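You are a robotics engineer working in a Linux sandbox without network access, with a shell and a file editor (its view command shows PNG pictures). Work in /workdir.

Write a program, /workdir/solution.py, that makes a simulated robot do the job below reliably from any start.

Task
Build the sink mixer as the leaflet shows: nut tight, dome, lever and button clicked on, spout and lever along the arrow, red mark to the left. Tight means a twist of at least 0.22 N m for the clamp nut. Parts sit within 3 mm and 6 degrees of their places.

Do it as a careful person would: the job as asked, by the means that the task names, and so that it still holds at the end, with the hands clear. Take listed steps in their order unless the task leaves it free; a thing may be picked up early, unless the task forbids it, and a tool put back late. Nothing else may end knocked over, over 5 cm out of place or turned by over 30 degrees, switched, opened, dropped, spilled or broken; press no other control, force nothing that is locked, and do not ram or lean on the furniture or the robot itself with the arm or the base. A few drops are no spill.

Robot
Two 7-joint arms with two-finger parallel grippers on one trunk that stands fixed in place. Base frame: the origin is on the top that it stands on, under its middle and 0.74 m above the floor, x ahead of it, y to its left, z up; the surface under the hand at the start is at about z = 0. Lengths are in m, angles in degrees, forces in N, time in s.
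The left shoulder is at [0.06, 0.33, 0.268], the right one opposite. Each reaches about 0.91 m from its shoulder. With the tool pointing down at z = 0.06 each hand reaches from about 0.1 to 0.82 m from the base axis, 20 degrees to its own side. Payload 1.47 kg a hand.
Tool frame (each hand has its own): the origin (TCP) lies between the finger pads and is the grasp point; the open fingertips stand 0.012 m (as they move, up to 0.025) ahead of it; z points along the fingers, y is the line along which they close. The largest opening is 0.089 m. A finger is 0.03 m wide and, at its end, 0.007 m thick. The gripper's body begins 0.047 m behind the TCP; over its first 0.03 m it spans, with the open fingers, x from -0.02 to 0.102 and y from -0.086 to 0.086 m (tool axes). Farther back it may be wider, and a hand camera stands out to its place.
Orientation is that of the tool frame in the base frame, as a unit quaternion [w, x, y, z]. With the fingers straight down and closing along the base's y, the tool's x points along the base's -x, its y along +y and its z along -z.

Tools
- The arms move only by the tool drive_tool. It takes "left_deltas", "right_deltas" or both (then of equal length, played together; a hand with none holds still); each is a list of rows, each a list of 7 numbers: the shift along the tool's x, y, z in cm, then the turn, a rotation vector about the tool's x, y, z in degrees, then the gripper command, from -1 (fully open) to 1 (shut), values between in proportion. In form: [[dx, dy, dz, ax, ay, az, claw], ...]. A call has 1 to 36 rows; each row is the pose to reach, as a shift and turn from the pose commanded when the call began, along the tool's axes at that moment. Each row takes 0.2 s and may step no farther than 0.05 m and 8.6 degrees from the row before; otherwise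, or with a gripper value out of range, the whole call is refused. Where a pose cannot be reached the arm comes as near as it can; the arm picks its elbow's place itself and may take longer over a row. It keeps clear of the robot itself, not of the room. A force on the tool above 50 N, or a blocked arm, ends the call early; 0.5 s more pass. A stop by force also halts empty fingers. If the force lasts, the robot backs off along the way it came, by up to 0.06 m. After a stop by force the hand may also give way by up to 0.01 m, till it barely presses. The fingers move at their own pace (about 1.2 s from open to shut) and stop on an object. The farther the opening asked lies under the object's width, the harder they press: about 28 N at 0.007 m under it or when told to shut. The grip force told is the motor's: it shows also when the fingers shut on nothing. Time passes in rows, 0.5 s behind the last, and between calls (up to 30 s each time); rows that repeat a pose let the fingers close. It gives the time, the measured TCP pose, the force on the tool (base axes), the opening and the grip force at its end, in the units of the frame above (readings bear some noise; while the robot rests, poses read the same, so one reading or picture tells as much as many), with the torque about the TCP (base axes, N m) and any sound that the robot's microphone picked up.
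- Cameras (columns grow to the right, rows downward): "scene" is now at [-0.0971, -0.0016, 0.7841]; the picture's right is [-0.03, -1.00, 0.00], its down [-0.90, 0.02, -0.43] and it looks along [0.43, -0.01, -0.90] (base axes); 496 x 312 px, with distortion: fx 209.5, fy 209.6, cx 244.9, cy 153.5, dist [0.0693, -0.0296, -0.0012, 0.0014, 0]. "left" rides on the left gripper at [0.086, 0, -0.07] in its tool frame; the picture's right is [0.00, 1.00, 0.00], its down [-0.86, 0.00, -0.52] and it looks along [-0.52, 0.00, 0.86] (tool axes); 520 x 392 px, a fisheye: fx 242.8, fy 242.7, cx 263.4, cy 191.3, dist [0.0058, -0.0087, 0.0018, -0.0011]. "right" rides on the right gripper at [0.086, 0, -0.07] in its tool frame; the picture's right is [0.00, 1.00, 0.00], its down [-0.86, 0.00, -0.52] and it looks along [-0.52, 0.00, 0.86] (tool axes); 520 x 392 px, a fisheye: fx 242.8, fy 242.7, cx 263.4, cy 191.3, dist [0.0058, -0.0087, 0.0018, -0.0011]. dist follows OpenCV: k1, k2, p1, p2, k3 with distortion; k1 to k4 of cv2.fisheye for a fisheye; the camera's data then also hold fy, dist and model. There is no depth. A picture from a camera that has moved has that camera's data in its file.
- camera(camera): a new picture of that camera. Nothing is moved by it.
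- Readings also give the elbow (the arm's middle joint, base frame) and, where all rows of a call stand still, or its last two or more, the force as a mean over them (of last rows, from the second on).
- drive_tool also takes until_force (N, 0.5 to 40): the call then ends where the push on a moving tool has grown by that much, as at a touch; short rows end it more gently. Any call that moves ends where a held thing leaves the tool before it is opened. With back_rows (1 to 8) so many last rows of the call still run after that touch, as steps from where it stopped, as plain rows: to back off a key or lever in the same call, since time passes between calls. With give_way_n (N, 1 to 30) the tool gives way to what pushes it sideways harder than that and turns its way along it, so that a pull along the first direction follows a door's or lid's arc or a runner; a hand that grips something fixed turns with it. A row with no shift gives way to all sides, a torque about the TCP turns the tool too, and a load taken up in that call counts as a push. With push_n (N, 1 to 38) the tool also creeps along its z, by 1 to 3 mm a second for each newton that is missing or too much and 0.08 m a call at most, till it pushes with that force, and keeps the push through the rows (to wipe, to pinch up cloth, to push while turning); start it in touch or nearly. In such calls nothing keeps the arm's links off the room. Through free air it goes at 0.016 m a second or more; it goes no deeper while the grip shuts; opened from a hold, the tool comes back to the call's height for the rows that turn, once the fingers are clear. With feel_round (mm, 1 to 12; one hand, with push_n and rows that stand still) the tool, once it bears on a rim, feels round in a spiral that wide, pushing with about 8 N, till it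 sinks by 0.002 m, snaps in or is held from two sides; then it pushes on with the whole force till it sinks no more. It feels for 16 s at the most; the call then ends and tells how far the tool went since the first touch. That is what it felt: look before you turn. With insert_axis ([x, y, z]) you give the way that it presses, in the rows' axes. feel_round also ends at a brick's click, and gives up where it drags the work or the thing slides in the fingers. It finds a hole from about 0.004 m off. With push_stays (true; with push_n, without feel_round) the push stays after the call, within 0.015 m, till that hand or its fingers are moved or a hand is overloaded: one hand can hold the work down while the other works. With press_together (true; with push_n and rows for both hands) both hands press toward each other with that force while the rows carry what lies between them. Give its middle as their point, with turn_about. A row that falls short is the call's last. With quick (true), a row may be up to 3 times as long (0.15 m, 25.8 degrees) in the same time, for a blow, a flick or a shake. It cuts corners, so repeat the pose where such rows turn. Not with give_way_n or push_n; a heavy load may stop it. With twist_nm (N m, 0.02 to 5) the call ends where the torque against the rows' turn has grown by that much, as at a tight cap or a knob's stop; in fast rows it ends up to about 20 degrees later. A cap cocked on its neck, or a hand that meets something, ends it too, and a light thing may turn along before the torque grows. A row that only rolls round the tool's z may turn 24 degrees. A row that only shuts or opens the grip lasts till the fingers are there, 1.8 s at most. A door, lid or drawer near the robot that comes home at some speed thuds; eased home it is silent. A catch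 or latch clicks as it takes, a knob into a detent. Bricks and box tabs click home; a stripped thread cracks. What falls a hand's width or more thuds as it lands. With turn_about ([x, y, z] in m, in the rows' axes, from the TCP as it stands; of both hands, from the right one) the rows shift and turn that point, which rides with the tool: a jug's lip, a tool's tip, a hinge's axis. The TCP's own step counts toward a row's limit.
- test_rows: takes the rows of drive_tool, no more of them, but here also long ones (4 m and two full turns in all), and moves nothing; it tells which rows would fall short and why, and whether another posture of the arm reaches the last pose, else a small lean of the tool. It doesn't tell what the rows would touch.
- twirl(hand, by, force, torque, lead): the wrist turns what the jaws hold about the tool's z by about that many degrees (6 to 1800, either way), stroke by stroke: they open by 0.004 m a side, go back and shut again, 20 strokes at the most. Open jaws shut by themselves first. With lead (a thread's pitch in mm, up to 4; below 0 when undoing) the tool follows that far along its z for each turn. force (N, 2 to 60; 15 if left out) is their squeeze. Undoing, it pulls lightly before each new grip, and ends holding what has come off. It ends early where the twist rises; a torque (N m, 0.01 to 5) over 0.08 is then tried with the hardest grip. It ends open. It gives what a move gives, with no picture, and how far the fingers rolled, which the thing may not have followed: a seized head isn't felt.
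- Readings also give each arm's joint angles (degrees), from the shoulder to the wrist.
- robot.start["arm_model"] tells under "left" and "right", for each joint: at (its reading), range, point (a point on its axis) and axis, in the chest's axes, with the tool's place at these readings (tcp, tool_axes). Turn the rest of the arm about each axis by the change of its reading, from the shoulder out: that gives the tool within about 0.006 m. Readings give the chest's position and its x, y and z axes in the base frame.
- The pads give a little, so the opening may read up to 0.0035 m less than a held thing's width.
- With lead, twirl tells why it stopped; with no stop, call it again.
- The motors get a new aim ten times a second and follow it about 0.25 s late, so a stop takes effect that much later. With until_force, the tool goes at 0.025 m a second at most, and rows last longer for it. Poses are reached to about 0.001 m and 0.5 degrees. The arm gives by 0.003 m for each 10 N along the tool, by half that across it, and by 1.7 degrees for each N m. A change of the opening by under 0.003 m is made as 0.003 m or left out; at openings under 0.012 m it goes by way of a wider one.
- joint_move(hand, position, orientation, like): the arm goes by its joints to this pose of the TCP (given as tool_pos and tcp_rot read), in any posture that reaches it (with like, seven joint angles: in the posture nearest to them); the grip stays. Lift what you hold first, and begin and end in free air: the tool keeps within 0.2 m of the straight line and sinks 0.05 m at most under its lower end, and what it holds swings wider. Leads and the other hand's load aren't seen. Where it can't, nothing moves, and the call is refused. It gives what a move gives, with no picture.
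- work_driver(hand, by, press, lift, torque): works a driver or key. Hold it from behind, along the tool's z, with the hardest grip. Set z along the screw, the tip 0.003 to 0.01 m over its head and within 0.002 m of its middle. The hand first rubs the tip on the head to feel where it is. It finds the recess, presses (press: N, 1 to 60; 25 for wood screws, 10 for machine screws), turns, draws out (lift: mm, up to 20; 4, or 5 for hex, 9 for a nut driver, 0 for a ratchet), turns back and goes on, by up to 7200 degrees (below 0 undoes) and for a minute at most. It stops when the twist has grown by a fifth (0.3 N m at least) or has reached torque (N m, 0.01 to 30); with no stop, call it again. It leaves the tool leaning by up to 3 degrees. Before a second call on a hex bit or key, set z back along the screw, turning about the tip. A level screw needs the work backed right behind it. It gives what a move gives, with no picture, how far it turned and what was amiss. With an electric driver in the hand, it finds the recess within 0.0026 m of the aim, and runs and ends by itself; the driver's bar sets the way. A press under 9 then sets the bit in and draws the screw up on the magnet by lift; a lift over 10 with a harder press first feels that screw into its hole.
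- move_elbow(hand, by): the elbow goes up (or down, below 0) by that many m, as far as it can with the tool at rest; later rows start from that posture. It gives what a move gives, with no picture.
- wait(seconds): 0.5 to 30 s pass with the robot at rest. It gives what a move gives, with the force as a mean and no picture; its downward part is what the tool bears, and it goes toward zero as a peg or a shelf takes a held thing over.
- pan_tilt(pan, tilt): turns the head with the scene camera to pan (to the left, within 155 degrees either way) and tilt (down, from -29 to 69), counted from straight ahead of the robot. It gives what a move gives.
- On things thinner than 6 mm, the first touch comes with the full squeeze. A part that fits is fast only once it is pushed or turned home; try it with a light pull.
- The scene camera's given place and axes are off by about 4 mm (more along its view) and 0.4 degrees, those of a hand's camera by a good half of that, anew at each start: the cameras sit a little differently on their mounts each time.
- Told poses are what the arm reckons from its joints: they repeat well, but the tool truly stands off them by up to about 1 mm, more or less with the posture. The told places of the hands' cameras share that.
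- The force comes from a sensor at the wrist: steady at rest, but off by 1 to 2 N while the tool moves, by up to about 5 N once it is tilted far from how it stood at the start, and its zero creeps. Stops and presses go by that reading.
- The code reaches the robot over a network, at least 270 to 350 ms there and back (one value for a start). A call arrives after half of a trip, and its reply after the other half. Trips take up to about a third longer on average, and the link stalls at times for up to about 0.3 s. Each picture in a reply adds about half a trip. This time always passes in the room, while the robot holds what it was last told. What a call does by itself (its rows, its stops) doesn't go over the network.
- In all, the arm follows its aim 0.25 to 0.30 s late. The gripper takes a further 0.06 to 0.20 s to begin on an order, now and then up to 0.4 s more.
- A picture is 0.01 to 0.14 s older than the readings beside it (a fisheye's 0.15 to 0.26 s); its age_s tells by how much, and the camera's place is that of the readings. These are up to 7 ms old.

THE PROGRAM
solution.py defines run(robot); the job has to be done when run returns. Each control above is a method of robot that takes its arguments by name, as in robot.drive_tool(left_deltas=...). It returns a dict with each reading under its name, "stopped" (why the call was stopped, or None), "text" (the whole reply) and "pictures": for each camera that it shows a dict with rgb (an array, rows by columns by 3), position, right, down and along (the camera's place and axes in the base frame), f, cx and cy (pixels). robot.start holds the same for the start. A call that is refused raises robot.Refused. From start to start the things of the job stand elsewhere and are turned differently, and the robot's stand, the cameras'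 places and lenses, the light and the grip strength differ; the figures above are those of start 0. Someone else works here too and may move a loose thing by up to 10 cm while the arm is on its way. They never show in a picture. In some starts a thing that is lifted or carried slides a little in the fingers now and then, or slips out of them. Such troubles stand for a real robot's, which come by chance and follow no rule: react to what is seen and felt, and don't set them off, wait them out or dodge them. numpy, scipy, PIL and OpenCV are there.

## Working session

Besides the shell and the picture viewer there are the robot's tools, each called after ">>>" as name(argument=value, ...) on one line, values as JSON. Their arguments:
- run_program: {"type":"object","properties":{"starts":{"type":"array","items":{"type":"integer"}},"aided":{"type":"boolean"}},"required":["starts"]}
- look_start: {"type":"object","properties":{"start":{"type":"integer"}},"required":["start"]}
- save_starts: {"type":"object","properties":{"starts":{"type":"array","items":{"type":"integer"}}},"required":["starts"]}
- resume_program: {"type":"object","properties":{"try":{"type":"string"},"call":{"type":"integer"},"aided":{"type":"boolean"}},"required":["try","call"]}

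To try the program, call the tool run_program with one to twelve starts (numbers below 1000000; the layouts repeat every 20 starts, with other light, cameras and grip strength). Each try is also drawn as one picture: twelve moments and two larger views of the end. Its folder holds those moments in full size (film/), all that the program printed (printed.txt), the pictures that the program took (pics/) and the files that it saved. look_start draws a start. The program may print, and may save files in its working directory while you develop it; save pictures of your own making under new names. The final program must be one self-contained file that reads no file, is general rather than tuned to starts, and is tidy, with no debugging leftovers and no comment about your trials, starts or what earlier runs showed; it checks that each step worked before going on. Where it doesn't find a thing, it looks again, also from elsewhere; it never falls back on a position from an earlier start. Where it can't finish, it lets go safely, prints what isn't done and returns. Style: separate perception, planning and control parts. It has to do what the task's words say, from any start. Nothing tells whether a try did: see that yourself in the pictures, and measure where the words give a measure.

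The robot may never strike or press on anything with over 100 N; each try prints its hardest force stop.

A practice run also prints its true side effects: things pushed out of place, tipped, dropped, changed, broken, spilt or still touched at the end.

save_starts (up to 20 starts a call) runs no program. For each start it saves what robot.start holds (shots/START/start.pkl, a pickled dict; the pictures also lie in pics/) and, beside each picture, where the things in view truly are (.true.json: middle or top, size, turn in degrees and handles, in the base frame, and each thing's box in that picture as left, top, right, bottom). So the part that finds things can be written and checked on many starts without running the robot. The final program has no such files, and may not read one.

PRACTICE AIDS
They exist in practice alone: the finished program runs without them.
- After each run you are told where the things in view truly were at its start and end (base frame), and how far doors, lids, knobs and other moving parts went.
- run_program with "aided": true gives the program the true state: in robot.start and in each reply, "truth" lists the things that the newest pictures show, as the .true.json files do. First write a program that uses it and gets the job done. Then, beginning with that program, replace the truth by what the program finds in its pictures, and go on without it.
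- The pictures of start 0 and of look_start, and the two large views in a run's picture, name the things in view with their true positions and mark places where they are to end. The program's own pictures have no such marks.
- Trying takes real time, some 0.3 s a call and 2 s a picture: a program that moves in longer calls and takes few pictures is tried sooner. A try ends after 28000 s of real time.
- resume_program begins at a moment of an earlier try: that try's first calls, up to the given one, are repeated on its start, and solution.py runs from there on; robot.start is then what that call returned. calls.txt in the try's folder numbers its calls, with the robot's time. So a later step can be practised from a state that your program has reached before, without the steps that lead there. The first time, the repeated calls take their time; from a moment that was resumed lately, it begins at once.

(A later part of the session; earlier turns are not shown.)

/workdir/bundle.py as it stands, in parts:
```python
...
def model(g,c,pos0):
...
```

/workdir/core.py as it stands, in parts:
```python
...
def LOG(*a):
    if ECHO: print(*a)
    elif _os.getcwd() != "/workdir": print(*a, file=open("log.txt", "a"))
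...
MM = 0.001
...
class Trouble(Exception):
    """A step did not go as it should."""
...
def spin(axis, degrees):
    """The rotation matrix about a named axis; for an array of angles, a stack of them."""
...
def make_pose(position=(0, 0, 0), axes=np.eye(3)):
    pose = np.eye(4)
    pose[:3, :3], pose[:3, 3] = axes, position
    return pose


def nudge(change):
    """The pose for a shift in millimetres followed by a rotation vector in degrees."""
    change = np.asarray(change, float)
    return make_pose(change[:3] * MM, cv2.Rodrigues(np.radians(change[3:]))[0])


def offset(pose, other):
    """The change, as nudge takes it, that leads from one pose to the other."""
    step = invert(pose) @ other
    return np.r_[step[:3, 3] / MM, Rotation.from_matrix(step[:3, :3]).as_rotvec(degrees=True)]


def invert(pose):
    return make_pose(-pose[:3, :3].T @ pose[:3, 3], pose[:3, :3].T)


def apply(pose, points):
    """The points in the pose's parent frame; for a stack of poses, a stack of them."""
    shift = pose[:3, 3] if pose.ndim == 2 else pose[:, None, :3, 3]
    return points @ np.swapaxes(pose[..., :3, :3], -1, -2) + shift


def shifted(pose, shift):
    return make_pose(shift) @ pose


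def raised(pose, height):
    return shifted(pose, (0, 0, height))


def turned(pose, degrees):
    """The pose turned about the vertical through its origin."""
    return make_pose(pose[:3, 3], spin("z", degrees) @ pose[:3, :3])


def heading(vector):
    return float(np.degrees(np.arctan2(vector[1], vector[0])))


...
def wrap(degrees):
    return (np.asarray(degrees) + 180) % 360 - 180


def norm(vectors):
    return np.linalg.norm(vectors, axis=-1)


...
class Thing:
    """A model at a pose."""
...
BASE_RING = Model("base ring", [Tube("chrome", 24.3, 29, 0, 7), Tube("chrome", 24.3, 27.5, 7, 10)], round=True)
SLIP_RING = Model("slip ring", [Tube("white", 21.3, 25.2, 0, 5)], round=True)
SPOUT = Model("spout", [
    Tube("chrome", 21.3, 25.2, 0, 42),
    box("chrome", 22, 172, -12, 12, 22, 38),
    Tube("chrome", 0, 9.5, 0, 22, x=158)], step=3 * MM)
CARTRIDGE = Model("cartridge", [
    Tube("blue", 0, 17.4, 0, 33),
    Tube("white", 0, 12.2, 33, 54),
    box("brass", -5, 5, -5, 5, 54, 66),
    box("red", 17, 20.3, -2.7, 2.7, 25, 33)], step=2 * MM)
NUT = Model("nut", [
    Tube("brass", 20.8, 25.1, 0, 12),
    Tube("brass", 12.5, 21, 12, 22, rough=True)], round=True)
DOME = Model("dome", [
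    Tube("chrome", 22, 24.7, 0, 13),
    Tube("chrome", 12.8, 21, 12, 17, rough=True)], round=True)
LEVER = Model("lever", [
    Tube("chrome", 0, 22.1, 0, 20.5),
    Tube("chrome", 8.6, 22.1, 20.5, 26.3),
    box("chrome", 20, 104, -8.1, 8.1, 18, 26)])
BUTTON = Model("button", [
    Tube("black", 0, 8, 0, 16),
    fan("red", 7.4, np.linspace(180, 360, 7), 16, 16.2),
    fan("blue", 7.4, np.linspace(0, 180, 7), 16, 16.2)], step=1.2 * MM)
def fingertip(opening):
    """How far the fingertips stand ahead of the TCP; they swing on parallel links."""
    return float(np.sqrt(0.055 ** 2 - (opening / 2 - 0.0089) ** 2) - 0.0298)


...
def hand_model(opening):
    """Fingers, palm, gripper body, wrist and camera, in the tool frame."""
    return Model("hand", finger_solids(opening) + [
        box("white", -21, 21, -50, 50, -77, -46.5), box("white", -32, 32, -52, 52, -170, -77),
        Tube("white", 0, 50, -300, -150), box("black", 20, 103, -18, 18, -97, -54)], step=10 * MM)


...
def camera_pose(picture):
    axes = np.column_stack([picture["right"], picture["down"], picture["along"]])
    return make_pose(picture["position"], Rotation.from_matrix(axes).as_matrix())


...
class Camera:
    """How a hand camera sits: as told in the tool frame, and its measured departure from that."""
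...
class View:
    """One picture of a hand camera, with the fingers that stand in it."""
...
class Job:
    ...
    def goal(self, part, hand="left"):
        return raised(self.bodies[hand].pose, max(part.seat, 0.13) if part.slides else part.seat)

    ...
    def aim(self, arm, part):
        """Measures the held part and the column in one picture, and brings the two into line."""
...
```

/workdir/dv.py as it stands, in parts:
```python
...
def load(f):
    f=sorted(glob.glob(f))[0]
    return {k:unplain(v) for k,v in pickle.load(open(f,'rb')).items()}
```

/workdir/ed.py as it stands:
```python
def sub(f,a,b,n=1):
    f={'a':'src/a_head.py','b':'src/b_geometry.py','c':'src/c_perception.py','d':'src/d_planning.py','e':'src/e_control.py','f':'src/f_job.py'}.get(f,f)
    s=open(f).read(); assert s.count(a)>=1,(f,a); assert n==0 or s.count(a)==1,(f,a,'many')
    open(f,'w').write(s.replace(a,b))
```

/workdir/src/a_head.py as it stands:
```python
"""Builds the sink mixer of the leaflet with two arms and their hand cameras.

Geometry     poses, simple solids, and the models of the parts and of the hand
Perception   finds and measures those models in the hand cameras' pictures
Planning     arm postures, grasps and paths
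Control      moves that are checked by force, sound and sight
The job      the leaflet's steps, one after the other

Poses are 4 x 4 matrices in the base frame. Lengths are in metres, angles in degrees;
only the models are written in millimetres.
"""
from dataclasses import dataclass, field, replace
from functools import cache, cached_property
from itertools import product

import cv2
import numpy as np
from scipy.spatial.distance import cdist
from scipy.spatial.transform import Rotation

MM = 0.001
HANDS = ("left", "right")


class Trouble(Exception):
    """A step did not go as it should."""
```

```bash
cd /workdir; cp -r src old/src_042; cat > src/d_planning.py <<'EOF'
# ======================================================================================
# Planning
# ======================================================================================

@dataclass(frozen=True)
class Hold:
    """A place where an upright part can be held."""
    width: float            # between the pads
    tips: float             # height of the fingertips on the part
    along: float = 0.0      # how far out on its arm; there the pads have to lie along the arm
    cost: float = 0.0


@dataclass(frozen=True)
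class Pinch:
    """A place where a fallen part can be held, which leaves room for the other hand's hold."""
    width: float
    height: float           # of the pads' middle on the part
    along: float = 0.0
    across: tuple = None    # the line along which the pads close, unless it is any diameter


@dataclass(frozen=True, eq=False)
class Part:
    """One step of the leaflet. Heights are those of the part's underside above the table."""
    model: Model
    holds: tuple
    seat: float             # where it comes to rest on the mixer
    home: float             # where it ends once it is fastened
    pinches: tuple = ()
    falls: tuple = ()       # other ways in which it can lie: a roll about x, then a pitch about y
    facing: float = None    # the hand's heading, from the part's, that shows the camera most
    slides: bool = False    # it slides down the column by itself
    press: float = None     # the opening of the fingertips that click it home


PARTS = (
    Part(BASE_RING, (Hold(0.058, 0.001),), 0.030, 0.030, (Pinch(0.058, 0.003),), ((180, 0),), slides=True),
    Part(SLIP_RING, (Hold(0.050, 0.001),), 0.0853, 0.0853, slides=True),
    Part(SPOUT, (Hold(0.024, 0.016, along=0.06),), 0.0903, 0.0903,
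         (Pinch(0.024, 0.03, 0.105, (0, 1, 0)), Pinch(0.016, 0.03, 0.105, (0, 0, 1))),
         ((180, 1.5), (90, 4.4), (-90, 4.4)), facing=0),
    Part(SLIP_RING, (Hold(0.050, 0.001),), 0.1325, 0.1325, slides=True),
    Part(CARTRIDGE, (Hold(0.0244, 0.037),), 0.116, 0.116, (Pinch(0.035, 0.009),), ((0, -90),), facing=180),
    Part(NUT, (Hold(0.050, 0.003),), 0.145, 0.139, (Pinch(0.050, 0.006),), ((180, 0), (0, -90))),
    Part(DOME, (Hold(0.050, 0.001),), 0.1523, 0.151, (Pinch(0.050, 0.005),), ((180, 0),), press=0.028),
    Part(LEVER, (Hold(0.044, 0.005), Hold(0.016, 0.009, along=0.043, cost=8)), 0.170, 0.169,
         (Pinch(0.016, 0.022, 0.06, (0, 1, 0)), Pinch(0.008, 0.022, 0.06, (0, 0, 1))),
         ((180, 0), (90, 7.7), (-90, 7.7)), facing=0, press=0.026),
    Part(BUTTON, (Hold(0.016, 0.009),), 0.191, 0.189, (Pinch(0.016, -0.001), Pinch(0.016, -0.009)),
         ((180, 0), (0, -90)), press=0.0))

SHOULDERS = {"left": np.array([0.06, 0.33, 0.268]), "right": np.array([0.06, -0.33, 0.268])}
UPPER_ARM, FOREARM, WRIST = np.array([[0.0525, 0, 0.293], [-0.0775, 0, 0.3425], [-0.076, 0, 0.2468]])
JOINT_RANGES = np.array([[-160, 160], [-110, 110], [-110, 110], [30, 174], [-110, 110], [0, 170], [-167, 167]])
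MIRROR = {"left": -1, "right": 1}
OTHER = {"left": "right", "right": "left"}
LEANS = (0, 15, -15, 25, -30, -45)
TRAVEL_HEIGHT = 0.28    # an empty hand clears everything on the table
LOOK_HEIGHT = 0.08      # above a grasp
HOVER = 0.02            # above the mixer
MEETING = np.array([0.45, 0, 0.36])     # where one hand gives a part to the other
STANDOFF = 0.1


def pointing_down(yaw, lean=0):
    """Tool axes with the camera opposite the heading yaw; a positive lean lowers the camera's side."""
    return spin("z", yaw) @ spin("y", -lean) @ np.diag([-1.0, 1.0, -1.0])


def backed(pose, distance):
    return pose @ make_pose((0, 0, -distance))


def tool_pose(hand, joints):
    s, q = MIRROR[hand], joints
    upper = spin("z", s * q[0]) @ spin("y", q[1]) @ spin("z", s * q[2])
    lower = upper @ spin("y", q[3])
    wrist = lower @ spin("z", s * q[4]) @ spin("y", q[5])
    return make_pose(SHOULDERS[hand] + upper @ UPPER_ARM + lower @ FOREARM + wrist @ WRIST,
                     wrist @ spin("z", s * q[6] - 180))


def posture(hand, pose):
    """Joint angles that reach the pose with the elbow up and the wrist least twisted, or None."""
    s = MIRROR[hand]
    q7, back = np.array(list(product(range(-166, 167, 2), (1, -1)))).T
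    wrist = pose[:3, :3] @ spin("z", 180 - s * q7)
    span = pose[:3, 3] - wrist @ WRIST - SHOULDERS[hand]
    local = np.einsum("nji,nj->ni", wrist, span)
    upper, lower = norm(UPPER_ARM), norm(FOREARM)
    with np.errstate(invalid="ignore"):
        bend = np.arccos((norm(span) ** 2 - upper ** 2 - lower ** 2) / (2 * upper * lower))
        q4 = np.degrees(bend + np.arcsin(UPPER_ARM[0] / upper) - np.arcsin(FOREARM[0] / lower))
        arm = spin("y", -q4) @ UPPER_ARM + FOREARM
        q5 = np.degrees(np.arcsin(-local[:, 1] / arm[:, 0]))
    q6 = np.degrees(np.arctan2(arm[:, 0] * np.cos(np.radians(q5)), arm[:, 2]) - np.arctan2(local[:, 0], local[:, 2]))
    shoulder = wrist @ spin("y", -q6) @ spin("z", -q5) @ spin("y", -q4)
    q2 = back * np.degrees(np.arccos(np.clip(shoulder[:, 2, 2], -1, 1)))
    q1 = np.degrees(np.arctan2(back * shoulder[:, 1, 2], back * shoulder[:, 0, 2]))
    q3 = np.degrees(np.arctan2(back * shoulder[:, 2, 1], -back * shoulder[:, 2, 0]))
    joints = np.c_[s * q1, q2, s * q3, q4, s * q5, wrap(q6), q7]
    joints = joints[np.all((joints > JOINT_RANGES[:, 0]) & (joints < JOINT_RANGES[:, 1]), 1)]
    return joints[np.argmin(abs(joints[:, 2]) + abs(joints[:, 4]))] if len(joints) else None


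def strain(hand, poses):
    """A cost for following the poses in turn; infinite if one is out of reach or the wrist would jump."""
    joints = [posture(hand, pose) for pose in poses]
    if any(row is None for row in joints) or abs(np.diff(joints, axis=0))[:, 4:].max() > 60:
        return np.inf
    worst = abs(np.array(joints)).max(0)
    return 4 * ramp(worst[6], 140, 167) + 3 * ramp(worst[3], 160, 174) + ((worst[[2, 4]] / 30) ** 2).sum()


def from_shoulder(hand, position):
    return (position - SHOULDERS[hand]) * (1, 1, 0)


def remoteness(hand, position):
    """A cost for working at this place with this hand: far from its shoulder, or near the other arm."""
    return 6 * norm(from_shoulder(hand, position)) + 30 * ramp(norm(from_shoulder(OTHER[hand], position)), 0.3, 0.2)


def stage_over(hand, pose):
    """Where an empty hand arrives from afar: above the pose, though not too near its own shoulder."""
    away = from_shoulder(hand, pose[:3, 3])
    return shifted(pose, away * max(0, 0.3 / norm(away) - 1) + (0, 0, max(0, TRAVEL_HEIGHT - pose[2, 3])))


class Obstacles:
    """Points on all the things that a hand and its load have to keep clear of."""

    def __init__(self, things):
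        points = np.concatenate([thing.points for thing in things])
        self.points = points[np.unique(np.round(points / (2.5 * MM)), axis=0, return_index=True)[1]]

    def gap(self, *things):
        gaps = [0.05]
        for thing in things:
            points, own = apply(invert(thing.pose), self.points), thing.model.points
            near = points[np.all((points > own.min(0) - 0.03) & (points < own.max(0) + 0.03), 1)]
            gaps += [thing.model.distance(near).min()] if len(near) else []
        return min(gaps)


def sweep(start, end, turn):
    """Poses at the start's height that lead to above the end, turning about the vertical on the way."""
    way = (end - start)[:3, 3] * (1, 1, 0)
    count = int(max(norm(way) / 0.025, abs(turn) / 8)) + 1
    return [shifted(turned(start, turn * share), way * share) for share in np.linspace(0, 1, count + 1)]


def route(start, end, turn, hand, load, obstacles):
    """A carrying path that rises just as far as it has to; the load's pose is given in the tool frame."""
    path, height = [], 0.025
    for pose in sweep(start, end, turn):
        while height < 0.3:
            lifted = raised(pose, height)
            if obstacles.gap(Thing(hand, lifted), Thing(load.model, lifted @ load.pose)) > 0.9 * HOVER:
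                break
            height += 0.01
        if path and lifted[2, 3] > path[-1][2, 3] + MM:
            path.append(raised(path[-1], lifted[2, 3] - path[-1][2, 3]))
        path.append(lifted)
    return path + [end]


@dataclass(eq=False)
class Transfer:
    """How a hand takes a part and where it goes with it."""
    hand: str
    grip: np.ndarray        # the tool's pose in the part's frame
    width: float
    opening: float
    cost: float
    turn: float = 0.0       # of the part, on the way
    path: tuple = ()        # the tool's way in outline, from the grasp on
    meeting: np.ndarray = None      # a fallen part's pose where the other hand takes it
    relay: "Transfer" = None        # how that hand takes it


def grips(part):
    """The ways to hold an upright part: (cost, width, the tool's pose in the part's frame)."""
    for hold in part.holds:
        for yaw, lean in product((0, 180) if hold.along else range(0, 360, 15), LEANS):
            axes = pointing_down(yaw, lean)
            off_centre = 0 if hold.along else 9 * MM * np.sign(lean)
            corner = (15 * MM - abs(off_centre)) * abs(np.sin(np.radians(lean)))
            tips = np.array([hold.along, 0, hold.tips + corner]) - axes[:, 0] * off_centre
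            cost = hold.cost + abs(lean) / 5 + (0 if part.facing is None else abs(wrap(yaw - part.facing)) / 30)
            yield cost, hold.width, make_pose(tips - axes[:, 2] * fingertip(hold.width), axes)


def pinches(part, thing):
    """The ways to hold a fallen part from above, in the form that grips gives."""
    down = -thing.pose[2, :3]
    for pinch in part.pinches:
        lines = np.outer((1, -1), pinch.across) if pinch.across else spin("z", range(0, 360, 15))[:, :, 1]
        for across, lean, depth in product(lines[abs(lines @ down) < 0.2], LEANS, (7, 5, 3, 1)):
            ahead = unit(down - across * (across @ down))
            axes = np.column_stack([np.cross(across, ahead), across, ahead]) @ spin("y", lean)
            tips = np.array([pinch.along, 0, pinch.height]) + ahead * depth * MM
            yield abs(lean) / 5 - depth / 2, pinch.width, make_pose(tips - axes[:, 2] * fingertip(pinch.width), axes)


def grasps(choices, thing, obstacles, failed=()):
    """Transfers for those choices of a grip that have room and are unlike the failed ones, the cheapest first."""
    itself, found = Obstacles([thing]), []
    for cost, width, grip in choices:
        pose = thing.pose @ grip
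        closed = Thing(hand_model(width + 0.004), pose)
        if not 0.5 * MM < itself.gap(closed) < 3 * MM or closed.points[:, 2].min() < 0:
            continue
        for room, cramped in ((0.018, 0), (0.008, 3)):
            hand = hand_model(width + room)
            gap = min(obstacles.gap(Thing(hand, raised(pose, height))) for height in (0, 0.04, LOOK_HEIGHT))
            if gap > 2.5 * MM and itself.gap(Thing(hand, pose)) > 2 * MM:
                cost += cramped + 6 * ramp(gap, 0.012, 0.002)
                found += [Transfer(side, grip, width, width + room, cost + remoteness(side, pose[:3, 3]))
                          for side in HANDS
                          if not any(side == tried and abs(offset(pose, other)).max() < 20 for tried, other in failed)]
                break
    return sorted(found, key=lambda transfer: transfer.cost)


def cheapest(transfers, thing, obstacles, onward):
    """The best of the transfers, each completed in the ways that onward yields; None if none can be followed."""
    best, least = None, np.inf
    for transfer in transfers:
        if transfer.cost >= least:
            break
        grasp = thing.pose @ transfer.grip
        stage = stage_over(transfer.hand, grasp)
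        halfway = Thing(hand_model(transfer.opening), (stage + raised(grasp, LOOK_HEIGHT)) / 2)
        if obstacles.gap(halfway) > 5 * MM and strain(transfer.hand, [stage, grasp]) < np.inf:
            for whole in onward(transfer, grasp):
                whole.cost += strain(whole.hand, [stage, *whole.path]) if whole.cost < least else 0
                if whole.cost < least:
                    best, least = whole, whole.cost
    return best


def plan_transfer(part, thing, goal, obstacles, failed):
    """How to bring an upright part to the goal pose."""
    needed = float(wrap(heading(goal[:, 0]) - heading(thing.pose[:, 0])))

    def onward(transfer, grasp):
        for turn in (0, 45, -45, 90, -90) if part.model.round else (needed, needed - np.copysign(360, needed)):
            end = make_pose(goal[:3, 3], spin("z", heading(thing.pose[:, 0]) + turn)) @ transfer.grip
            if obstacles.gap(Thing(hand_model(transfer.width + 0.01), end)) > 2 * MM:
                path = (grasp, *sweep(raised(grasp, 0.04), end, turn)[::3], raised(end, 0.1), end)
                yield replace(transfer, turn=turn, path=path, cost=transfer.cost + abs(turn) / 90)

    return cheapest(grasps(grips(part), thing, obstacles, failed), thing, obstacles, onward)


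def plan_swivel(spout, thing, turn, obstacles, failed):
    """How to swing the built-in spout round by its far end."""
    def onward(transfer, grasp):
        path = [turned(thing.pose, angle) @ transfer.grip for angle in np.linspace(0, turn, 12)]
        hand = hand_model(transfer.opening)
        if obstacles.gap(*(Thing(hand, pose) for pose in path + [raised(path[-1], LOOK_HEIGHT)])) > 5 * MM:
            yield replace(transfer, path=tuple(path))

    choices = grips(replace(spout, holds=(Hold(0.024, 0.024, along=0.135),), facing=None))
    return cheapest(grasps(choices, thing, obstacles, failed), thing, obstacles, onward)


def meetings(left, right):
    """Poses of a part in which the two hands, with these grips on it, come from their own sides."""
    across = unit(right[:3, 2] - left[:3, 2])
    up = unit(np.cross(across, left[:3, 0] + left[:3, 1] / 3))
    for roll in range(0, 360, 20):
        axes = spin("y", roll) @ np.array([np.cross(across, up), across, up])
        if (axes @ left[:3, 2])[2] < 0.05 and (axes @ right[:3, 2])[2] < 0.05:
            yield make_pose(MEETING - axes @ (left + right)[:3, 3] / 2, axes)


def plan_righting(part, thing, obstacles, failed):
    """How to pick a fallen part up and give it to the other hand, which can then hold it upright."""
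    takes = [take for take in sorted(grips(part), key=lambda take: take[0]) if abs(take[2][2, 2]) > 0.99]

    def onward(transfer, grasp):
        giver = Obstacles([Thing(hand_model(transfer.width + room), transfer.grip) for room in (0, 0.01)])
        for cost, width, grip in takes:
            gap = giver.gap(*(Thing(hand_model(width + room), backed(grip, distance))
                              for room, distance in ((0, 0), (0.014, 0), (0.014, 0.02), (0.014, 0.05))))
            if gap > 2 * MM:
                both = {transfer.hand: transfer.grip, OTHER[transfer.hand]: grip}
                options = [(sum(strain(hand, [backed(pose @ both[hand], STANDOFF), pose @ both[hand]])
                                for hand in HANDS), pose) for pose in meetings(both["left"], both["right"])]
                effort, meeting = min(options, key=lambda option: option[0], default=(np.inf, None))
                cost += transfer.cost + 3 * ramp(gap, 0.01, 0.002) + effort / 10
                yield replace(transfer, cost=cost, path=(grasp,), meeting=meeting,
                              relay=Transfer(OTHER[transfer.hand], grip, width, width + 0.014, 0))

    return cheapest(grasps(pinches(part, thing), thing, obstacles, failed)[:24], thing, obstacles, onward)


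def free_spot(hand, tool, load, opening, obstacles):
    """Where to stand a held part, with room round it: the tool's pose there and its turn on the way."""
    now = tool @ load.pose
    spots = product(np.arange(0.2, 0.53, 0.04), np.arange(-0.44, 0.45, 0.04), (0, 45, -45, 90, -90, 135, -135))
    spots = [(np.array([x, y, 0]), turn) for x, y, turn in spots if norm(from_shoulder(hand, (x, y, 0))) > 0.28]
    spots.sort(key=lambda spot: remoteness(hand, spot[0]) + 6 * norm(spot[0] - now[:3, 3]) + abs(spot[1]) / 60)
    for room in (0.028, 0.008):
        for place, turn in spots:
            stood = Thing(load.model, make_pose(place, spin("z", heading(now[:, 0]) + turn)))
            end = stood.pose @ invert(load.pose)
            if (obstacles.gap(stood) > room
                    and obstacles.gap(*(Thing(hand_model(opening), raised(end, z)) for z in (0, 0.05, 0.1))) > room / 2
                    and strain(hand, [*sweep(tool, end, turn)[::3], end]) < 8):
                return end, turn
    raise Trouble(f"there is no free place for the {load.model.name}")
EOF
python3 - <<'EOF'
from ed import sub
sub('b','''def ramp(''','''def unit(vector):
    return vector / norm(vector)


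def ramp(''')
sub('b','''def hand_model(opening):
''','''def hand_model(opening):
''')
EOF
cat > src/e_control.py <<'EOF'
# ======================================================================================
# Control
# ======================================================================================

WIDEST = 0.0887         # the opening of a gripper
GIVE = 0.13 * MM        # how far the arm gives sideways for each newton


class Arm:
    """One arm with its gripper, camera, wrist sensor and the microphone."""

    def __init__(self, robot, hand):
        self.robot, self.hand, self.reading = robot, hand, dict(robot.start)
        self.camera = Camera(invert(self.pose) @ camera_pose(robot.start["pictures"][hand]))
        self.aim, self.claw = self.pose, -1.0       # what the arm and its fingers were last told
        self.load = None                            # the held thing, with its pose in the tool frame
        self.load_width = 0.0
        self.clicks = 0

    def read(self, name):
        return np.array(self.reading[f"{self.hand}_{name}"], float)

    @property
    def pose(self):
        return make_pose(self.read("tool_pos"), Rotation.from_quat(np.roll(self.read("tcp_rot"), -1)).as_matrix())

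    @property
    def opening(self):
        return float(self.read("width"))

    @property
    def carried(self):
        return Thing(self.load.model, self.pose @ self.load.pose)

    def call(self, control, aim=None, **arguments):
        """Calls a control that moves the arm to aim, if that is known; returns why it stopped early, if it did."""
        try:
            reply = getattr(self.robot, control)(**arguments)
        except self.robot.Refused as refusal:
            LOG("   refused", control, refusal)
            raise Refusal(f"the {self.hand} arm refused a move: {refusal}") from None
        self.reading.update(reply)
        self.aim = self.pose if aim is None or reply["stopped"] else aim
        self.clicks += any("snap" in row or "click" in row for row in reply["text"].split("\n") if "heard" in row)
        LOG("  ", self.hand[0], control[:5], self.reading["clock"], self.read("tool_pos") * 1000, "w", self.opening, "F", self.read("wrist_force"), {k: v for k, v in arguments.items() if k[-6:] != "deltas" and k not in ("hand", "position", "orientation", "like", "insert_axis")} or "", [r[:130] for r in reply["text"].split("\n") if r and "joints allow" not in r and not r.startswith(("left_", "right_", "clock", "chest", "head "))] or "")
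        if self.load and (self.opening < self.load_width - 0.005 or "left the tool" in (reply["stopped"] or "")):
            lost, self.load = self.carried, None
            raise Lost(f"the {lost.model.name} slipped out of the fingers", lost.position)
        return reply["stopped"]

    def look(self):
        picture = self.robot.camera(camera=self.hand)["pictures"][self.hand]
        return View(picture, self.camera, self.read("tool_pos"), self.opening)

    def deltas(self, poses):
        rows = [[*(offset(self.aim, pose) * (0.1, 0.1, 0.1, 1, 1, 1)).tolist(), self.claw] for pose in poses]
        return {f"{self.hand}_deltas": rows}

    def rows(self, poses, **options):
        return self.call("drive_tool", None if "push_n" in options else poses[-1], **self.deltas(poses), **options)

    def reaches(self, path):
        """Whether the robot finds that the arm could follow the path."""
        text = self.robot.test_rows(**self.deltas(path))["text"]
        LOG("   test", text[:200])
        return "fall short" not in text

    def drive(self, path, step, **options):
        """Follows the path in rows of at most this step; returns why it stopped early, if it did."""
        poses = [self.aim]
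        for pose in path:
            start, change = poses[-1], offset(poses[-1], pose)
            count = int(max(norm(change[:3]) * MM / step, norm(change[3:]) / 7.5)) + 1
            poses += [start @ nudge(change * (index + 1) / count) for index in range(count)]
        for first in range(1, len(poses), 22):
            batch = poses[first:first + 22]
            if stopped := self.rows(batch + batch[-1:], **options):
                return stopped
            miss = offset(self.pose, batch[-1])
            if norm(miss[:3]) > 5 or norm(miss[3:]) > 1.5:
                self.aim = self.pose
                return "it fell short"

    def move(self, *path, step=0.035):
        if stopped := self.drive(path, step):
            raise Trouble(f"the {self.hand} arm was stopped: {stopped}")

    def align(self, pose):
        """Comes down on to a pose, so that what the arm leaves undone of a move is only in the height."""
        self.move(raised(pose, 0.007), raised(pose, 0.003), step=0.02)
        self.aim = shifted(self.aim, (self.pose - self.aim)[:3, 3] * (1, 1, 0))
        self.move(pose)

    def creep(self, pose, step=0.003, force=5):
        """Moves slowly to the pose or to a touch; tells whether it got there, or very nearly."""
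        self.drive([pose], step, until_force=force)
        return norm(self.pose[:3, 3] - pose[:3, 3]) < 2.5 * MM

    def rise(self, height):
        """Goes straight up; fingers that come off something may end a move early."""
        for _ in range(3):
            if self.aim[2, 3] > height - MM or not self.drive([raised(self.aim, height - self.aim[2, 3])], 0.025):
                return
        raise Trouble(f"the {self.hand} arm could not rise")

    def swing(self, pose):
        """Goes to a pose through free air, joint by joint."""
        joints = posture(self.hand, pose)
        if joints is None:
            raise Trouble(f"a pose is beyond the {self.hand} arm's reach")
        self.take_posture(joints)

    def take_posture(self, joints, splits=3):
        """Goes to a posture, in halves where the whole way is refused."""
        pose, now = tool_pose(self.hand, joints), self.read("joint angles")
        turn = np.roll(Rotation.from_matrix(pose[:3, :3]).as_quat(), 1)
        try:
            if stopped := self.call("joint_move", pose, hand=self.hand, position=pose[:3, 3].tolist(),
                                    orientation=turn.tolist(), like=joints.tolist()):
                raise Trouble(f"the {self.hand} arm was stopped: {stopped}")
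        except Refusal:
            if not splits:
                raise
            self.take_posture((now + joints) / 2, splits - 1)
            self.take_posture(joints, splits - 1)

    def ascend(self):
        """Goes up to the travelling height."""
        if self.pose[2, 3] < TRAVEL_HEIGHT - 0.01:
            self.rise(0.1)
            self.move(stage_over(self.hand, self.aim))

    def travel(self, pose):
        """Takes the empty hand to a pose by way of the travelling height."""
        self.ascend()
        self.swing(stage_over(self.hand, pose))
        if norm(self.pose[:3, 3] - pose[:3, 3]) > 0.005:
            self.move(pose)

    def open(self, opening):
        self.load = None
        claw = float(np.clip(1 - 2 * opening / WIDEST, -1, 1))
        if claw != self.claw:
            self.claw = claw
            self.rows([self.aim])

    def grasp(self, thing, width):
        """Shuts the fingers on the thing, which they centre between them."""
        before = self.opening
        self.open(0)
        if abs(self.opening - width) > 0.004:
            self.open(before)
            raise Trouble(f"the fingers did not shut on the {thing.model.name}")
        pose = invert(self.pose) @ thing.pose
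        pose[1, 3] -= apply(pose, thing.model.points)[:, 1].mean() if abs(pose[1, 2]) > 0.5 else pose[1, 3]
        self.load, self.load_width = Thing(thing.model, pose), self.opening

    def release(self):
        self.open(self.load_width + 0.012)

    def downward(self):
        return (-self.pose[2, :3]).tolist()

    def feel(self):
        """Feels round with the held part, which bears on a rim, till it sinks in."""
        self.rows([self.aim] * 4, push_n=8, feel_round=3, insert_axis=self.downward())

    def wriggle(self, degrees):
        """Turns the held part about its axis under a light push."""
        about = make_pose(self.carried.position)
        turns = [about @ make_pose(axes=spin("z", angle)) @ invert(about) @ self.aim
                 for angle in np.linspace(0, degrees, abs(degrees) + 1)]
        self.rows(turns + turns[-1:] * 3, push_n=5, insert_axis=self.downward())

    def press(self, limit):
        """Pushes straight down from a touch, a little harder each time, till it clicks or the force is at the limit."""
        clicks, start = self.clicks, self.aim
        free, push = self.read("wrist_force"), np.zeros(3)
        while self.clicks == clicks and push[2] < limit and self.aim[2, 3] > start[2, 3] - 0.03:
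            step = np.r_[push[:2] * GIVE, -np.clip((limit - push[2]) / 6, 1.1, 2.2) * MM]
            if self.rows([shifted(self.aim, step)] * 2):
                break
            push = self.read("wrist_force") - free
        self.drive([start], 0.004)

    def twirl(self, degrees, torque):
        """Turns what stands between the fingers clockwise; tells whether the twist rose to the torque."""
        stopped = self.call("twirl", hand=self.hand, by=degrees, force=20, torque=torque, lead=np.copysign(2, degrees))
        self.claw = float(1 - 2 * self.opening / WIDEST)
        return "torque" in (stopped or "")
EOF
python3 - <<'EOF'
from ed import sub
sub('a','''    """A step did not go as it should."""
''','''    """A step did not go as it should."""


class Refusal(Trouble):
    """The robot refused a call."""


class Lost(Trouble):
    """A part is no longer where it should be; place is where it was last."""

    def __init__(self, message, place):
        super().__init__(message)
        self.place = place
''')
EOF
```

```text
(no output)
```

```bash
cd /workdir && ls && wc -l src/*.py && cat src/a_head.py src/b_geometry.py
```

```text
D0.npy
__pycache__
build.py
bundle.py
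bundle2.py
cam.py
core.py
dv.py
ed.py
edge.py
exp.py
ik.py
kin.py
kin0.py
meas.py
mont.py
old
pics
runs
sh.py
shf.py
shots
solution.py
src
start0
t1.py
t_aim.py
t_body.py
t_bundle.py
t_close.py
t_dims.py
t_parts.py
t_plan.py
t_probe.py
t_scale.py
t_show.py
v
x.sh
x1.py
xlib.py
   40 src/a_head.py
  322 src/b_geometry.py
  360 src/c_perception.py
  315 src/d_planning.py
  190 src/e_control.py
  317 src/f_job.py
 1544 total
"""Builds the sink mixer of the leaflet with two arms and their hand cameras.

Geometry     poses, simple solids, and the models of the parts and of the hand
Perception   finds and measures those models in the hand cameras' pictures
Planning     arm postures, grasps and paths
Control      moves that are checked by force, sound and sight
The job      the leaflet's steps, one after the other

Poses are 4 x 4 matrices in the base frame. Lengths are in metres, angles in degrees;
only the models are written in millimetres.
"""
from dataclasses import dataclass, field, replace
from functools import cache, cached_property
from itertools import product

import cv2
import numpy as np
from scipy.spatial.distance import cdist
from scipy.spatial.transform import Rotation

MM = 0.001
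HANDS = ("left", "right")


class Trouble(Exception):
    """A step did not go as it should."""


class Refusal(Trouble):
    """The robot refused a call."""


class Lost(Trouble):
    """A part is no longer where it should be; place is where it was last."""

    def __init__(self, message, place):
        super().__init__(message)
        self.place = place


# ======================================================================================
# Geometry
# ======================================================================================

def spin(axis, degrees):
    """The rotation matrix about a named axis; for an array of angles, a stack of them."""
    angle = np.radians(np.asarray(degrees, float))
    i, j = {"x": (1, 2), "y": (2, 0), "z": (0, 1)}[axis]
    matrix = np.zeros(angle.shape + (3, 3))
    matrix[..., 3 - i - j, 3 - i - j] = 1
    matrix[..., i, i] = matrix[..., j, j] = np.cos(angle)
    matrix[..., j, i], matrix[..., i, j] = np.sin(angle), -np.sin(angle)
    return matrix


def make_pose(position=(0, 0, 0), axes=np.eye(3)):
    pose = np.eye(4)
    pose[:3, :3], pose[:3, 3] = axes, position
    return pose


def nudge(change):
    """The pose for a shift in millimetres followed by a rotation vector in degrees."""
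    change = np.asarray(change, float)
    return make_pose(change[:3] * MM, cv2.Rodrigues(np.radians(change[3:]))[0])


def offset(pose, other):
    """The change, as nudge takes it, that leads from one pose to the other."""
    step = invert(pose) @ other
    return np.r_[step[:3, 3] / MM, Rotation.from_matrix(step[:3, :3]).as_rotvec(degrees=True)]


def invert(pose):
    return make_pose(-pose[:3, :3].T @ pose[:3, 3], pose[:3, :3].T)


def apply(pose, points):
    """The points in the pose's parent frame; for a stack of poses, a stack of them."""
    shift = pose[:3, 3] if pose.ndim == 2 else pose[:, None, :3, 3]
    return points @ np.swapaxes(pose[..., :3, :3], -1, -2) + shift


def shifted(pose, shift):
    return make_pose(shift) @ pose


def raised(pose, height):
    return shifted(pose, (0, 0, height))


def turned(pose, degrees):
    """The pose turned about the vertical through its origin."""
    return make_pose(pose[:3, 3], spin("z", degrees) @ pose[:3, :3])


def heading(vector):
    return float(np.degrees(np.arctan2(vector[1], vector[0])))


def tilt(pose):
    return float(np.degrees(np.arccos(np.clip(pose[2, 2], -1, 1))))


def wrap(degrees):
    return (np.asarray(degrees) + 180) % 360 - 180


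def norm(vectors):
    return np.linalg.norm(vectors, axis=-1)


def unit(vector):
    return vector / norm(vector)


def ramp(value, low, high):
    return np.clip((value - low) / (high - low), 0, 1)


def spread(low, high, step):
    """Evenly spaced values between two ends, about a step apart."""
    count = max(1, round((high - low) / step))
    return low + (np.arange(count) + 0.5) * (high - low) / count


def line(start, end, step):
    """Rows of a point and the line's direction."""
    length = norm(end - start)
    way = (end - start) / length
    return np.array([[*(start + way * s), *way] for s in spread(0, length, step)])


def circle(radius, height, step):
    """Rows of a point and the circle's direction there."""
    angle = spread(0, 2 * np.pi, min(step / radius, 0.4))
    cos, sin, zero = np.cos(angle), np.sin(angle), 0 * angle
    return np.c_[radius * cos, radius * sin, zero + height, -sin, cos, zero]


def passage(normals, limits, starts, ways):
    """Between which fractions of their ways rays run behind all the given planes."""
    speed = ways @ normals.T + 1e-12
    reach = (limits - starts @ normals.T) / speed
    return np.where(speed < 0, reach, 0).max(1).clip(0), np.where(speed > 0, reach, 1).min(1).clip(None, 1)


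class Prism:
    """An upright prism over a convex outline whose corners run anticlockwise."""

    def __init__(self, paint, corners, bottom, top):
        self.paint, self.bottom, self.top = paint, bottom * MM, top * MM
        self.corners = np.array(corners, float) * MM
        sides = np.roll(self.corners, -1, 0) - self.corners
        outward = np.c_[sides[:, 1], -sides[:, 0]] / norm(sides)[:, None]
        self.normals = np.r_[np.c_[outward, 0 * outward[:, 0]], [[0, 0, 1], [0, 0, -1]]]
        self.limits = np.r_[(outward * self.corners).sum(1), self.top, -self.bottom]

    def distance(self, points):
        return (points @ self.normals.T - self.limits).max(1)

    def blocks(self, starts, ways):
        enter, leave = passage(self.normals, self.limits - 0.2 * MM, starts, ways)
        return enter < leave

    def edges(self, eye, step):
        low, high = (np.c_[self.corners, np.full(len(self.corners), z)] for z in (self.bottom, self.top))
        pairs = list(zip(high, np.roll(high, -1, 0)))
        if self.top - self.bottom > MM:
            pairs += [*zip(low, np.roll(low, -1, 0)), *zip(low, high)]
        return np.concatenate([line(a, b, step) for a, b in pairs])

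    def skin(self, step):
        """Rows of a point on the surface and the outward direction there."""
        (x0, y0), (x1, y1) = self.corners.min(0), self.corners.max(0)
        cap = np.array([[x, y, self.top] for x in spread(x0, x1, step) for y in spread(y0, y1, step)])
        cap = cap[self.distance(cap) < 1e-6]
        faces = [(cap, (0, 0, 1)), (cap - (0, 0, self.top - self.bottom), (0, 0, -1))]
        for a, b, normal in zip(self.corners, np.roll(self.corners, -1, 0), self.normals):
            faces += [(line(np.r_[a, z], np.r_[b, z], step)[:, :3], normal)
                      for z in spread(self.bottom, self.top, step)]
        return np.concatenate([np.c_[points, np.tile(normal, (len(points), 1))] for points, normal in faces])


def box(paint, x0, x1, y0, y1, bottom, top):
    return Prism(paint, [(x0, y0), (x1, y0), (x1, y1), (x0, y1)], bottom, top)


def fan(paint, radius, angles, bottom, top):
    angles = np.radians(angles)
    return Prism(paint, radius * np.c_[np.cos(angles), np.sin(angles)], bottom, top)


class Tube:
    """An upright tube; with an inner radius of zero, a rod. A rough one is only roughly round outside."""

    def __init__(self, paint, inner, outer, bottom, top, x=0, rough=False):
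        self.paint, self.centre, self.rough = paint, np.array([x, 0, 0]) * MM, rough
        self.inner, self.outer, self.bottom, self.top = inner * MM, outer * MM, bottom * MM, top * MM

    def distance(self, points):
        radius, z = norm((points - self.centre)[:, :2]), points[:, 2]
        bore = self.inner - radius if self.inner else radius - self.outer
        return np.max([radius - self.outer, bore, z - self.top, self.bottom - z], 0)

    def blocks(self, starts, ways):
        slab = np.array([[0, 0, 1.0], [0, 0, -1.0]]), np.array([self.top, -self.bottom]) - 0.2 * MM
        enter, leave = passage(*slab, starts, ways)
        start, way = (starts - self.centre)[:, :2], ways[:, :2]
        nearest = np.clip(-(start * way).sum(1) / ((way * way).sum(1) + 1e-12), enter, leave)
        near, first, last = (norm(start + way * t[:, None]) for t in (nearest, enter, leave))
        return (enter < leave) & (near < self.outer - 0.2 * MM) & (np.maximum(first, last) > self.inner + 0.2 * MM)

    def edges(self, eye, step):
        radii = [self.inner] if self.rough else [self.inner, self.outer]
        rows = [circle(r, z, step) for r in radii if r for z in (self.bottom, self.top)]
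        towards = (eye - self.centre)[:2]
        if self.top - self.bottom > 4 * MM and norm(towards) > self.outer and not self.rough:
            half = np.degrees(np.arccos(self.outer / norm(towards)))
            for angle in heading(towards) + np.array([half, -half]):
                foot = spin("z", angle)[:, 0] * self.outer
                rows.append(line(foot + (0, 0, self.bottom), foot + (0, 0, self.top), step))
        return np.concatenate(rows) + np.r_[self.centre, 0, 0, 0]

    def skin(self, step):
        rows = []
        for r in spread(self.inner, self.outer, step):
            for z, up in ((self.top, 1), (self.bottom, -1)):
                rows.append(circle(r, z, step) * (1, 1, 1, 0, 0, 0) + (0, 0, 0, 0, 0, up))
        for z in spread(self.bottom, self.top, step):
            points = circle(self.outer, z, step)[:, :3]
            rows.append(np.c_[points, points * (1, 1, 0) / self.outer])
        return np.concatenate(rows) + np.r_[self.centre, 0, 0, 0]


@dataclass(eq=False)
class Model:
    """A rigid thing made of solids; step is the spacing of the samples taken on it."""
    name: str
    solids: list
    step: float = 2.5 * MM
    round: bool = False

    def distance(self, points):
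        return np.min([solid.distance(points) for solid in self.solids], 0)

    def edges(self, eye):
        """Creases and outlines, without the seams between solids of one paint."""
        rows = []
        for solid in self.solids:
            edges = solid.edges(eye, self.step)
            for other in self.solids:
                if other is not solid and other.paint == solid.paint:
                    edges = edges[other.distance(edges[:, :3]) > 0.1 * MM]
            rows.append(edges)
        return np.concatenate(rows)

    @cached_property
    def skin(self):
        """Surface points, their outward directions and their paints."""
        rows = [solid.skin(1.5 * self.step) for solid in self.solids]
        paints = np.concatenate([[solid.paint] * len(r) for solid, r in zip(self.solids, rows)])
        rows = np.concatenate(rows)
        outside = self.distance(rows[:, :3] + 0.1 * MM * rows[:, 3:]) > 0
        return rows[outside, :3], rows[outside, 3:], paints[outside]

    @cached_property
    def points(self):
        return np.r_[self.skin[0], self.edges(np.zeros(3))[:, :3]]


@dataclass(eq=False)
class Thing:
    """A model at a pose."""
    model: Model
    pose: np.ndarray

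    @property
    def position(self):
        return self.pose[:3, 3]

    @property
    def points(self):
        return apply(self.pose, self.model.points)

    def distance(self, points):
        return self.model.distance(apply(invert(self.pose), points))

    def hides(self, points, eye):
        back = invert(self.pose)
        starts = apply(back, points)
        ways = apply(back, eye) - starts
        return np.any([solid.blocks(starts, ways) for solid in self.model.solids], 0)


# Each model stands on its z = 0 and has the arrow's direction, once built in, as its x.
BODY = Model("body", [
    box("plate", -69.5, 99.6, -99.5, 99.5, 0, 30),
    box("cream", 37.2, 71, -5.2, 5.2, 30, 30.2),
    Prism("cream", [(71, -15), (95.8, 0), (71, 15)], 30, 30.2),
    Tube("chrome", 0, 23.8, 30, 84.5),
    Tube("brass", 0, 20.4, 84.5, 116),
    Tube("brass", 17.8, 20.4, 116, 146)], step=4 * MM)
PLATE_TABS = Model("tabs", [box("chrome", 1, 29, y, y + 18, 0, 6) for y in (100, -118)])
RING_REST = Model("ring rest", [box("wood", -90, 90, -35, 35, 0, 10), box("wood", -70, 70, -20, 20, 10, 13)])
LEAFLET = Model("leaflet", [Prism("white", [(0, 0), (193, 0), (193, 265)], -210, 210)], step=6 * MM)
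LEAFLET_FOOT = Model("leaflet foot", [box("white", 0, 12, -210, 210, 0, 6)], step=4 * MM)
BASE_RING = Model("base ring", [Tube("chrome", 24.3, 29, 0, 7), Tube("chrome", 24.3, 27.5, 7, 10)], round=True)
SLIP_RING = Model("slip ring", [Tube("white", 21.3, 25.2, 0, 5)], round=True)
SPOUT = Model("spout", [
    Tube("chrome", 21.3, 25.2, 0, 42),
    box("chrome", 22, 172, -12, 12, 22, 38),
    Tube("chrome", 0, 9.5, 0, 22, x=158)], step=3 * MM)
CARTRIDGE = Model("cartridge", [
    Tube("blue", 0, 17.4, 0, 33),
    Tube("white", 0, 12.2, 33, 54),
    box("brass", -5, 5, -5, 5, 54, 66),
    box("red", 17, 20.3, -2.7, 2.7, 25, 33)], step=2 * MM)
NUT = Model("nut", [
    Tube("brass", 20.8, 25.1, 0, 12),
    Tube("brass", 12.5, 21, 12, 22, rough=True)], round=True)
DOME = Model("dome", [
    Tube("chrome", 22, 24.7, 0, 13),
    Tube("chrome", 12.8, 21, 12, 17, rough=True)], round=True)
LEVER = Model("lever", [
    Tube("chrome", 0, 22.1, 0, 20.5),
    Tube("chrome", 8.6, 22.1, 20.5, 26.3),
    box("chrome", 20, 104, -8.1, 8.1, 18, 26)])
BUTTON = Model("button", [
    Tube("black", 0, 8, 0, 16),
    fan("red", 7.4, np.linspace(180, 360, 7), 16, 16.2),
    fan("blue", 7.4, np.linspace(0, 180, 7), 16, 16.2)], step=1.2 * MM)


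def fingertip(opening):
    """How far the fingertips stand ahead of the TCP; they swing on parallel links."""
    return float(np.sqrt(0.055 ** 2 - (opening / 2 - 0.0089) ** 2) - 0.0298)


def finger_solids(opening):
    """Pads, their backs and their links, in the tool frame."""
    gap, tip = opening / 2 / MM, fingertip(opening) / MM
    sizes = [(15, gap, gap + 7, tip - 45, tip), (15, gap, gap + 11, tip - 45, tip - 17),
             (17, gap + 2, gap + 21, -60, tip - 42), (18, gap + 2, gap + 40, -60, tip - 55)]
    return [box("black", -x, x, *sorted((side * y0, side * y1)), z0, z1)
            for x, y0, y1, z0, z1 in sizes for side in (1, -1)]


@cache
def hand_model(opening):
    """Fingers, palm, gripper body, wrist and camera, in the tool frame."""
    return Model("hand", finger_solids(opening) + [
        box("white", -21, 21, -50, 50, -77, -46.5), box("white", -32, 32, -52, 52, -170, -77),
        Tube("white", 0, 50, -300, -150), box("black", 20, 103, -18, 18, -97, -54)], step=10 * MM)


ROBOT_FIXTURES = [
    Thing(Model("arm base", [Tube("white", 0, 66, 0, 330)], step=8 * MM), make_pose((0.06, y, 0))) for y in (0.33, -0.33)
] + [Thing(Model("post", [Tube("black", 0, 60, 0, 60), box("black", -50, 82, -32, 32, 88, 112),
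                          Tube("black", 0, 35, 60, 400)], step=5 * MM), np.eye(4))]
```

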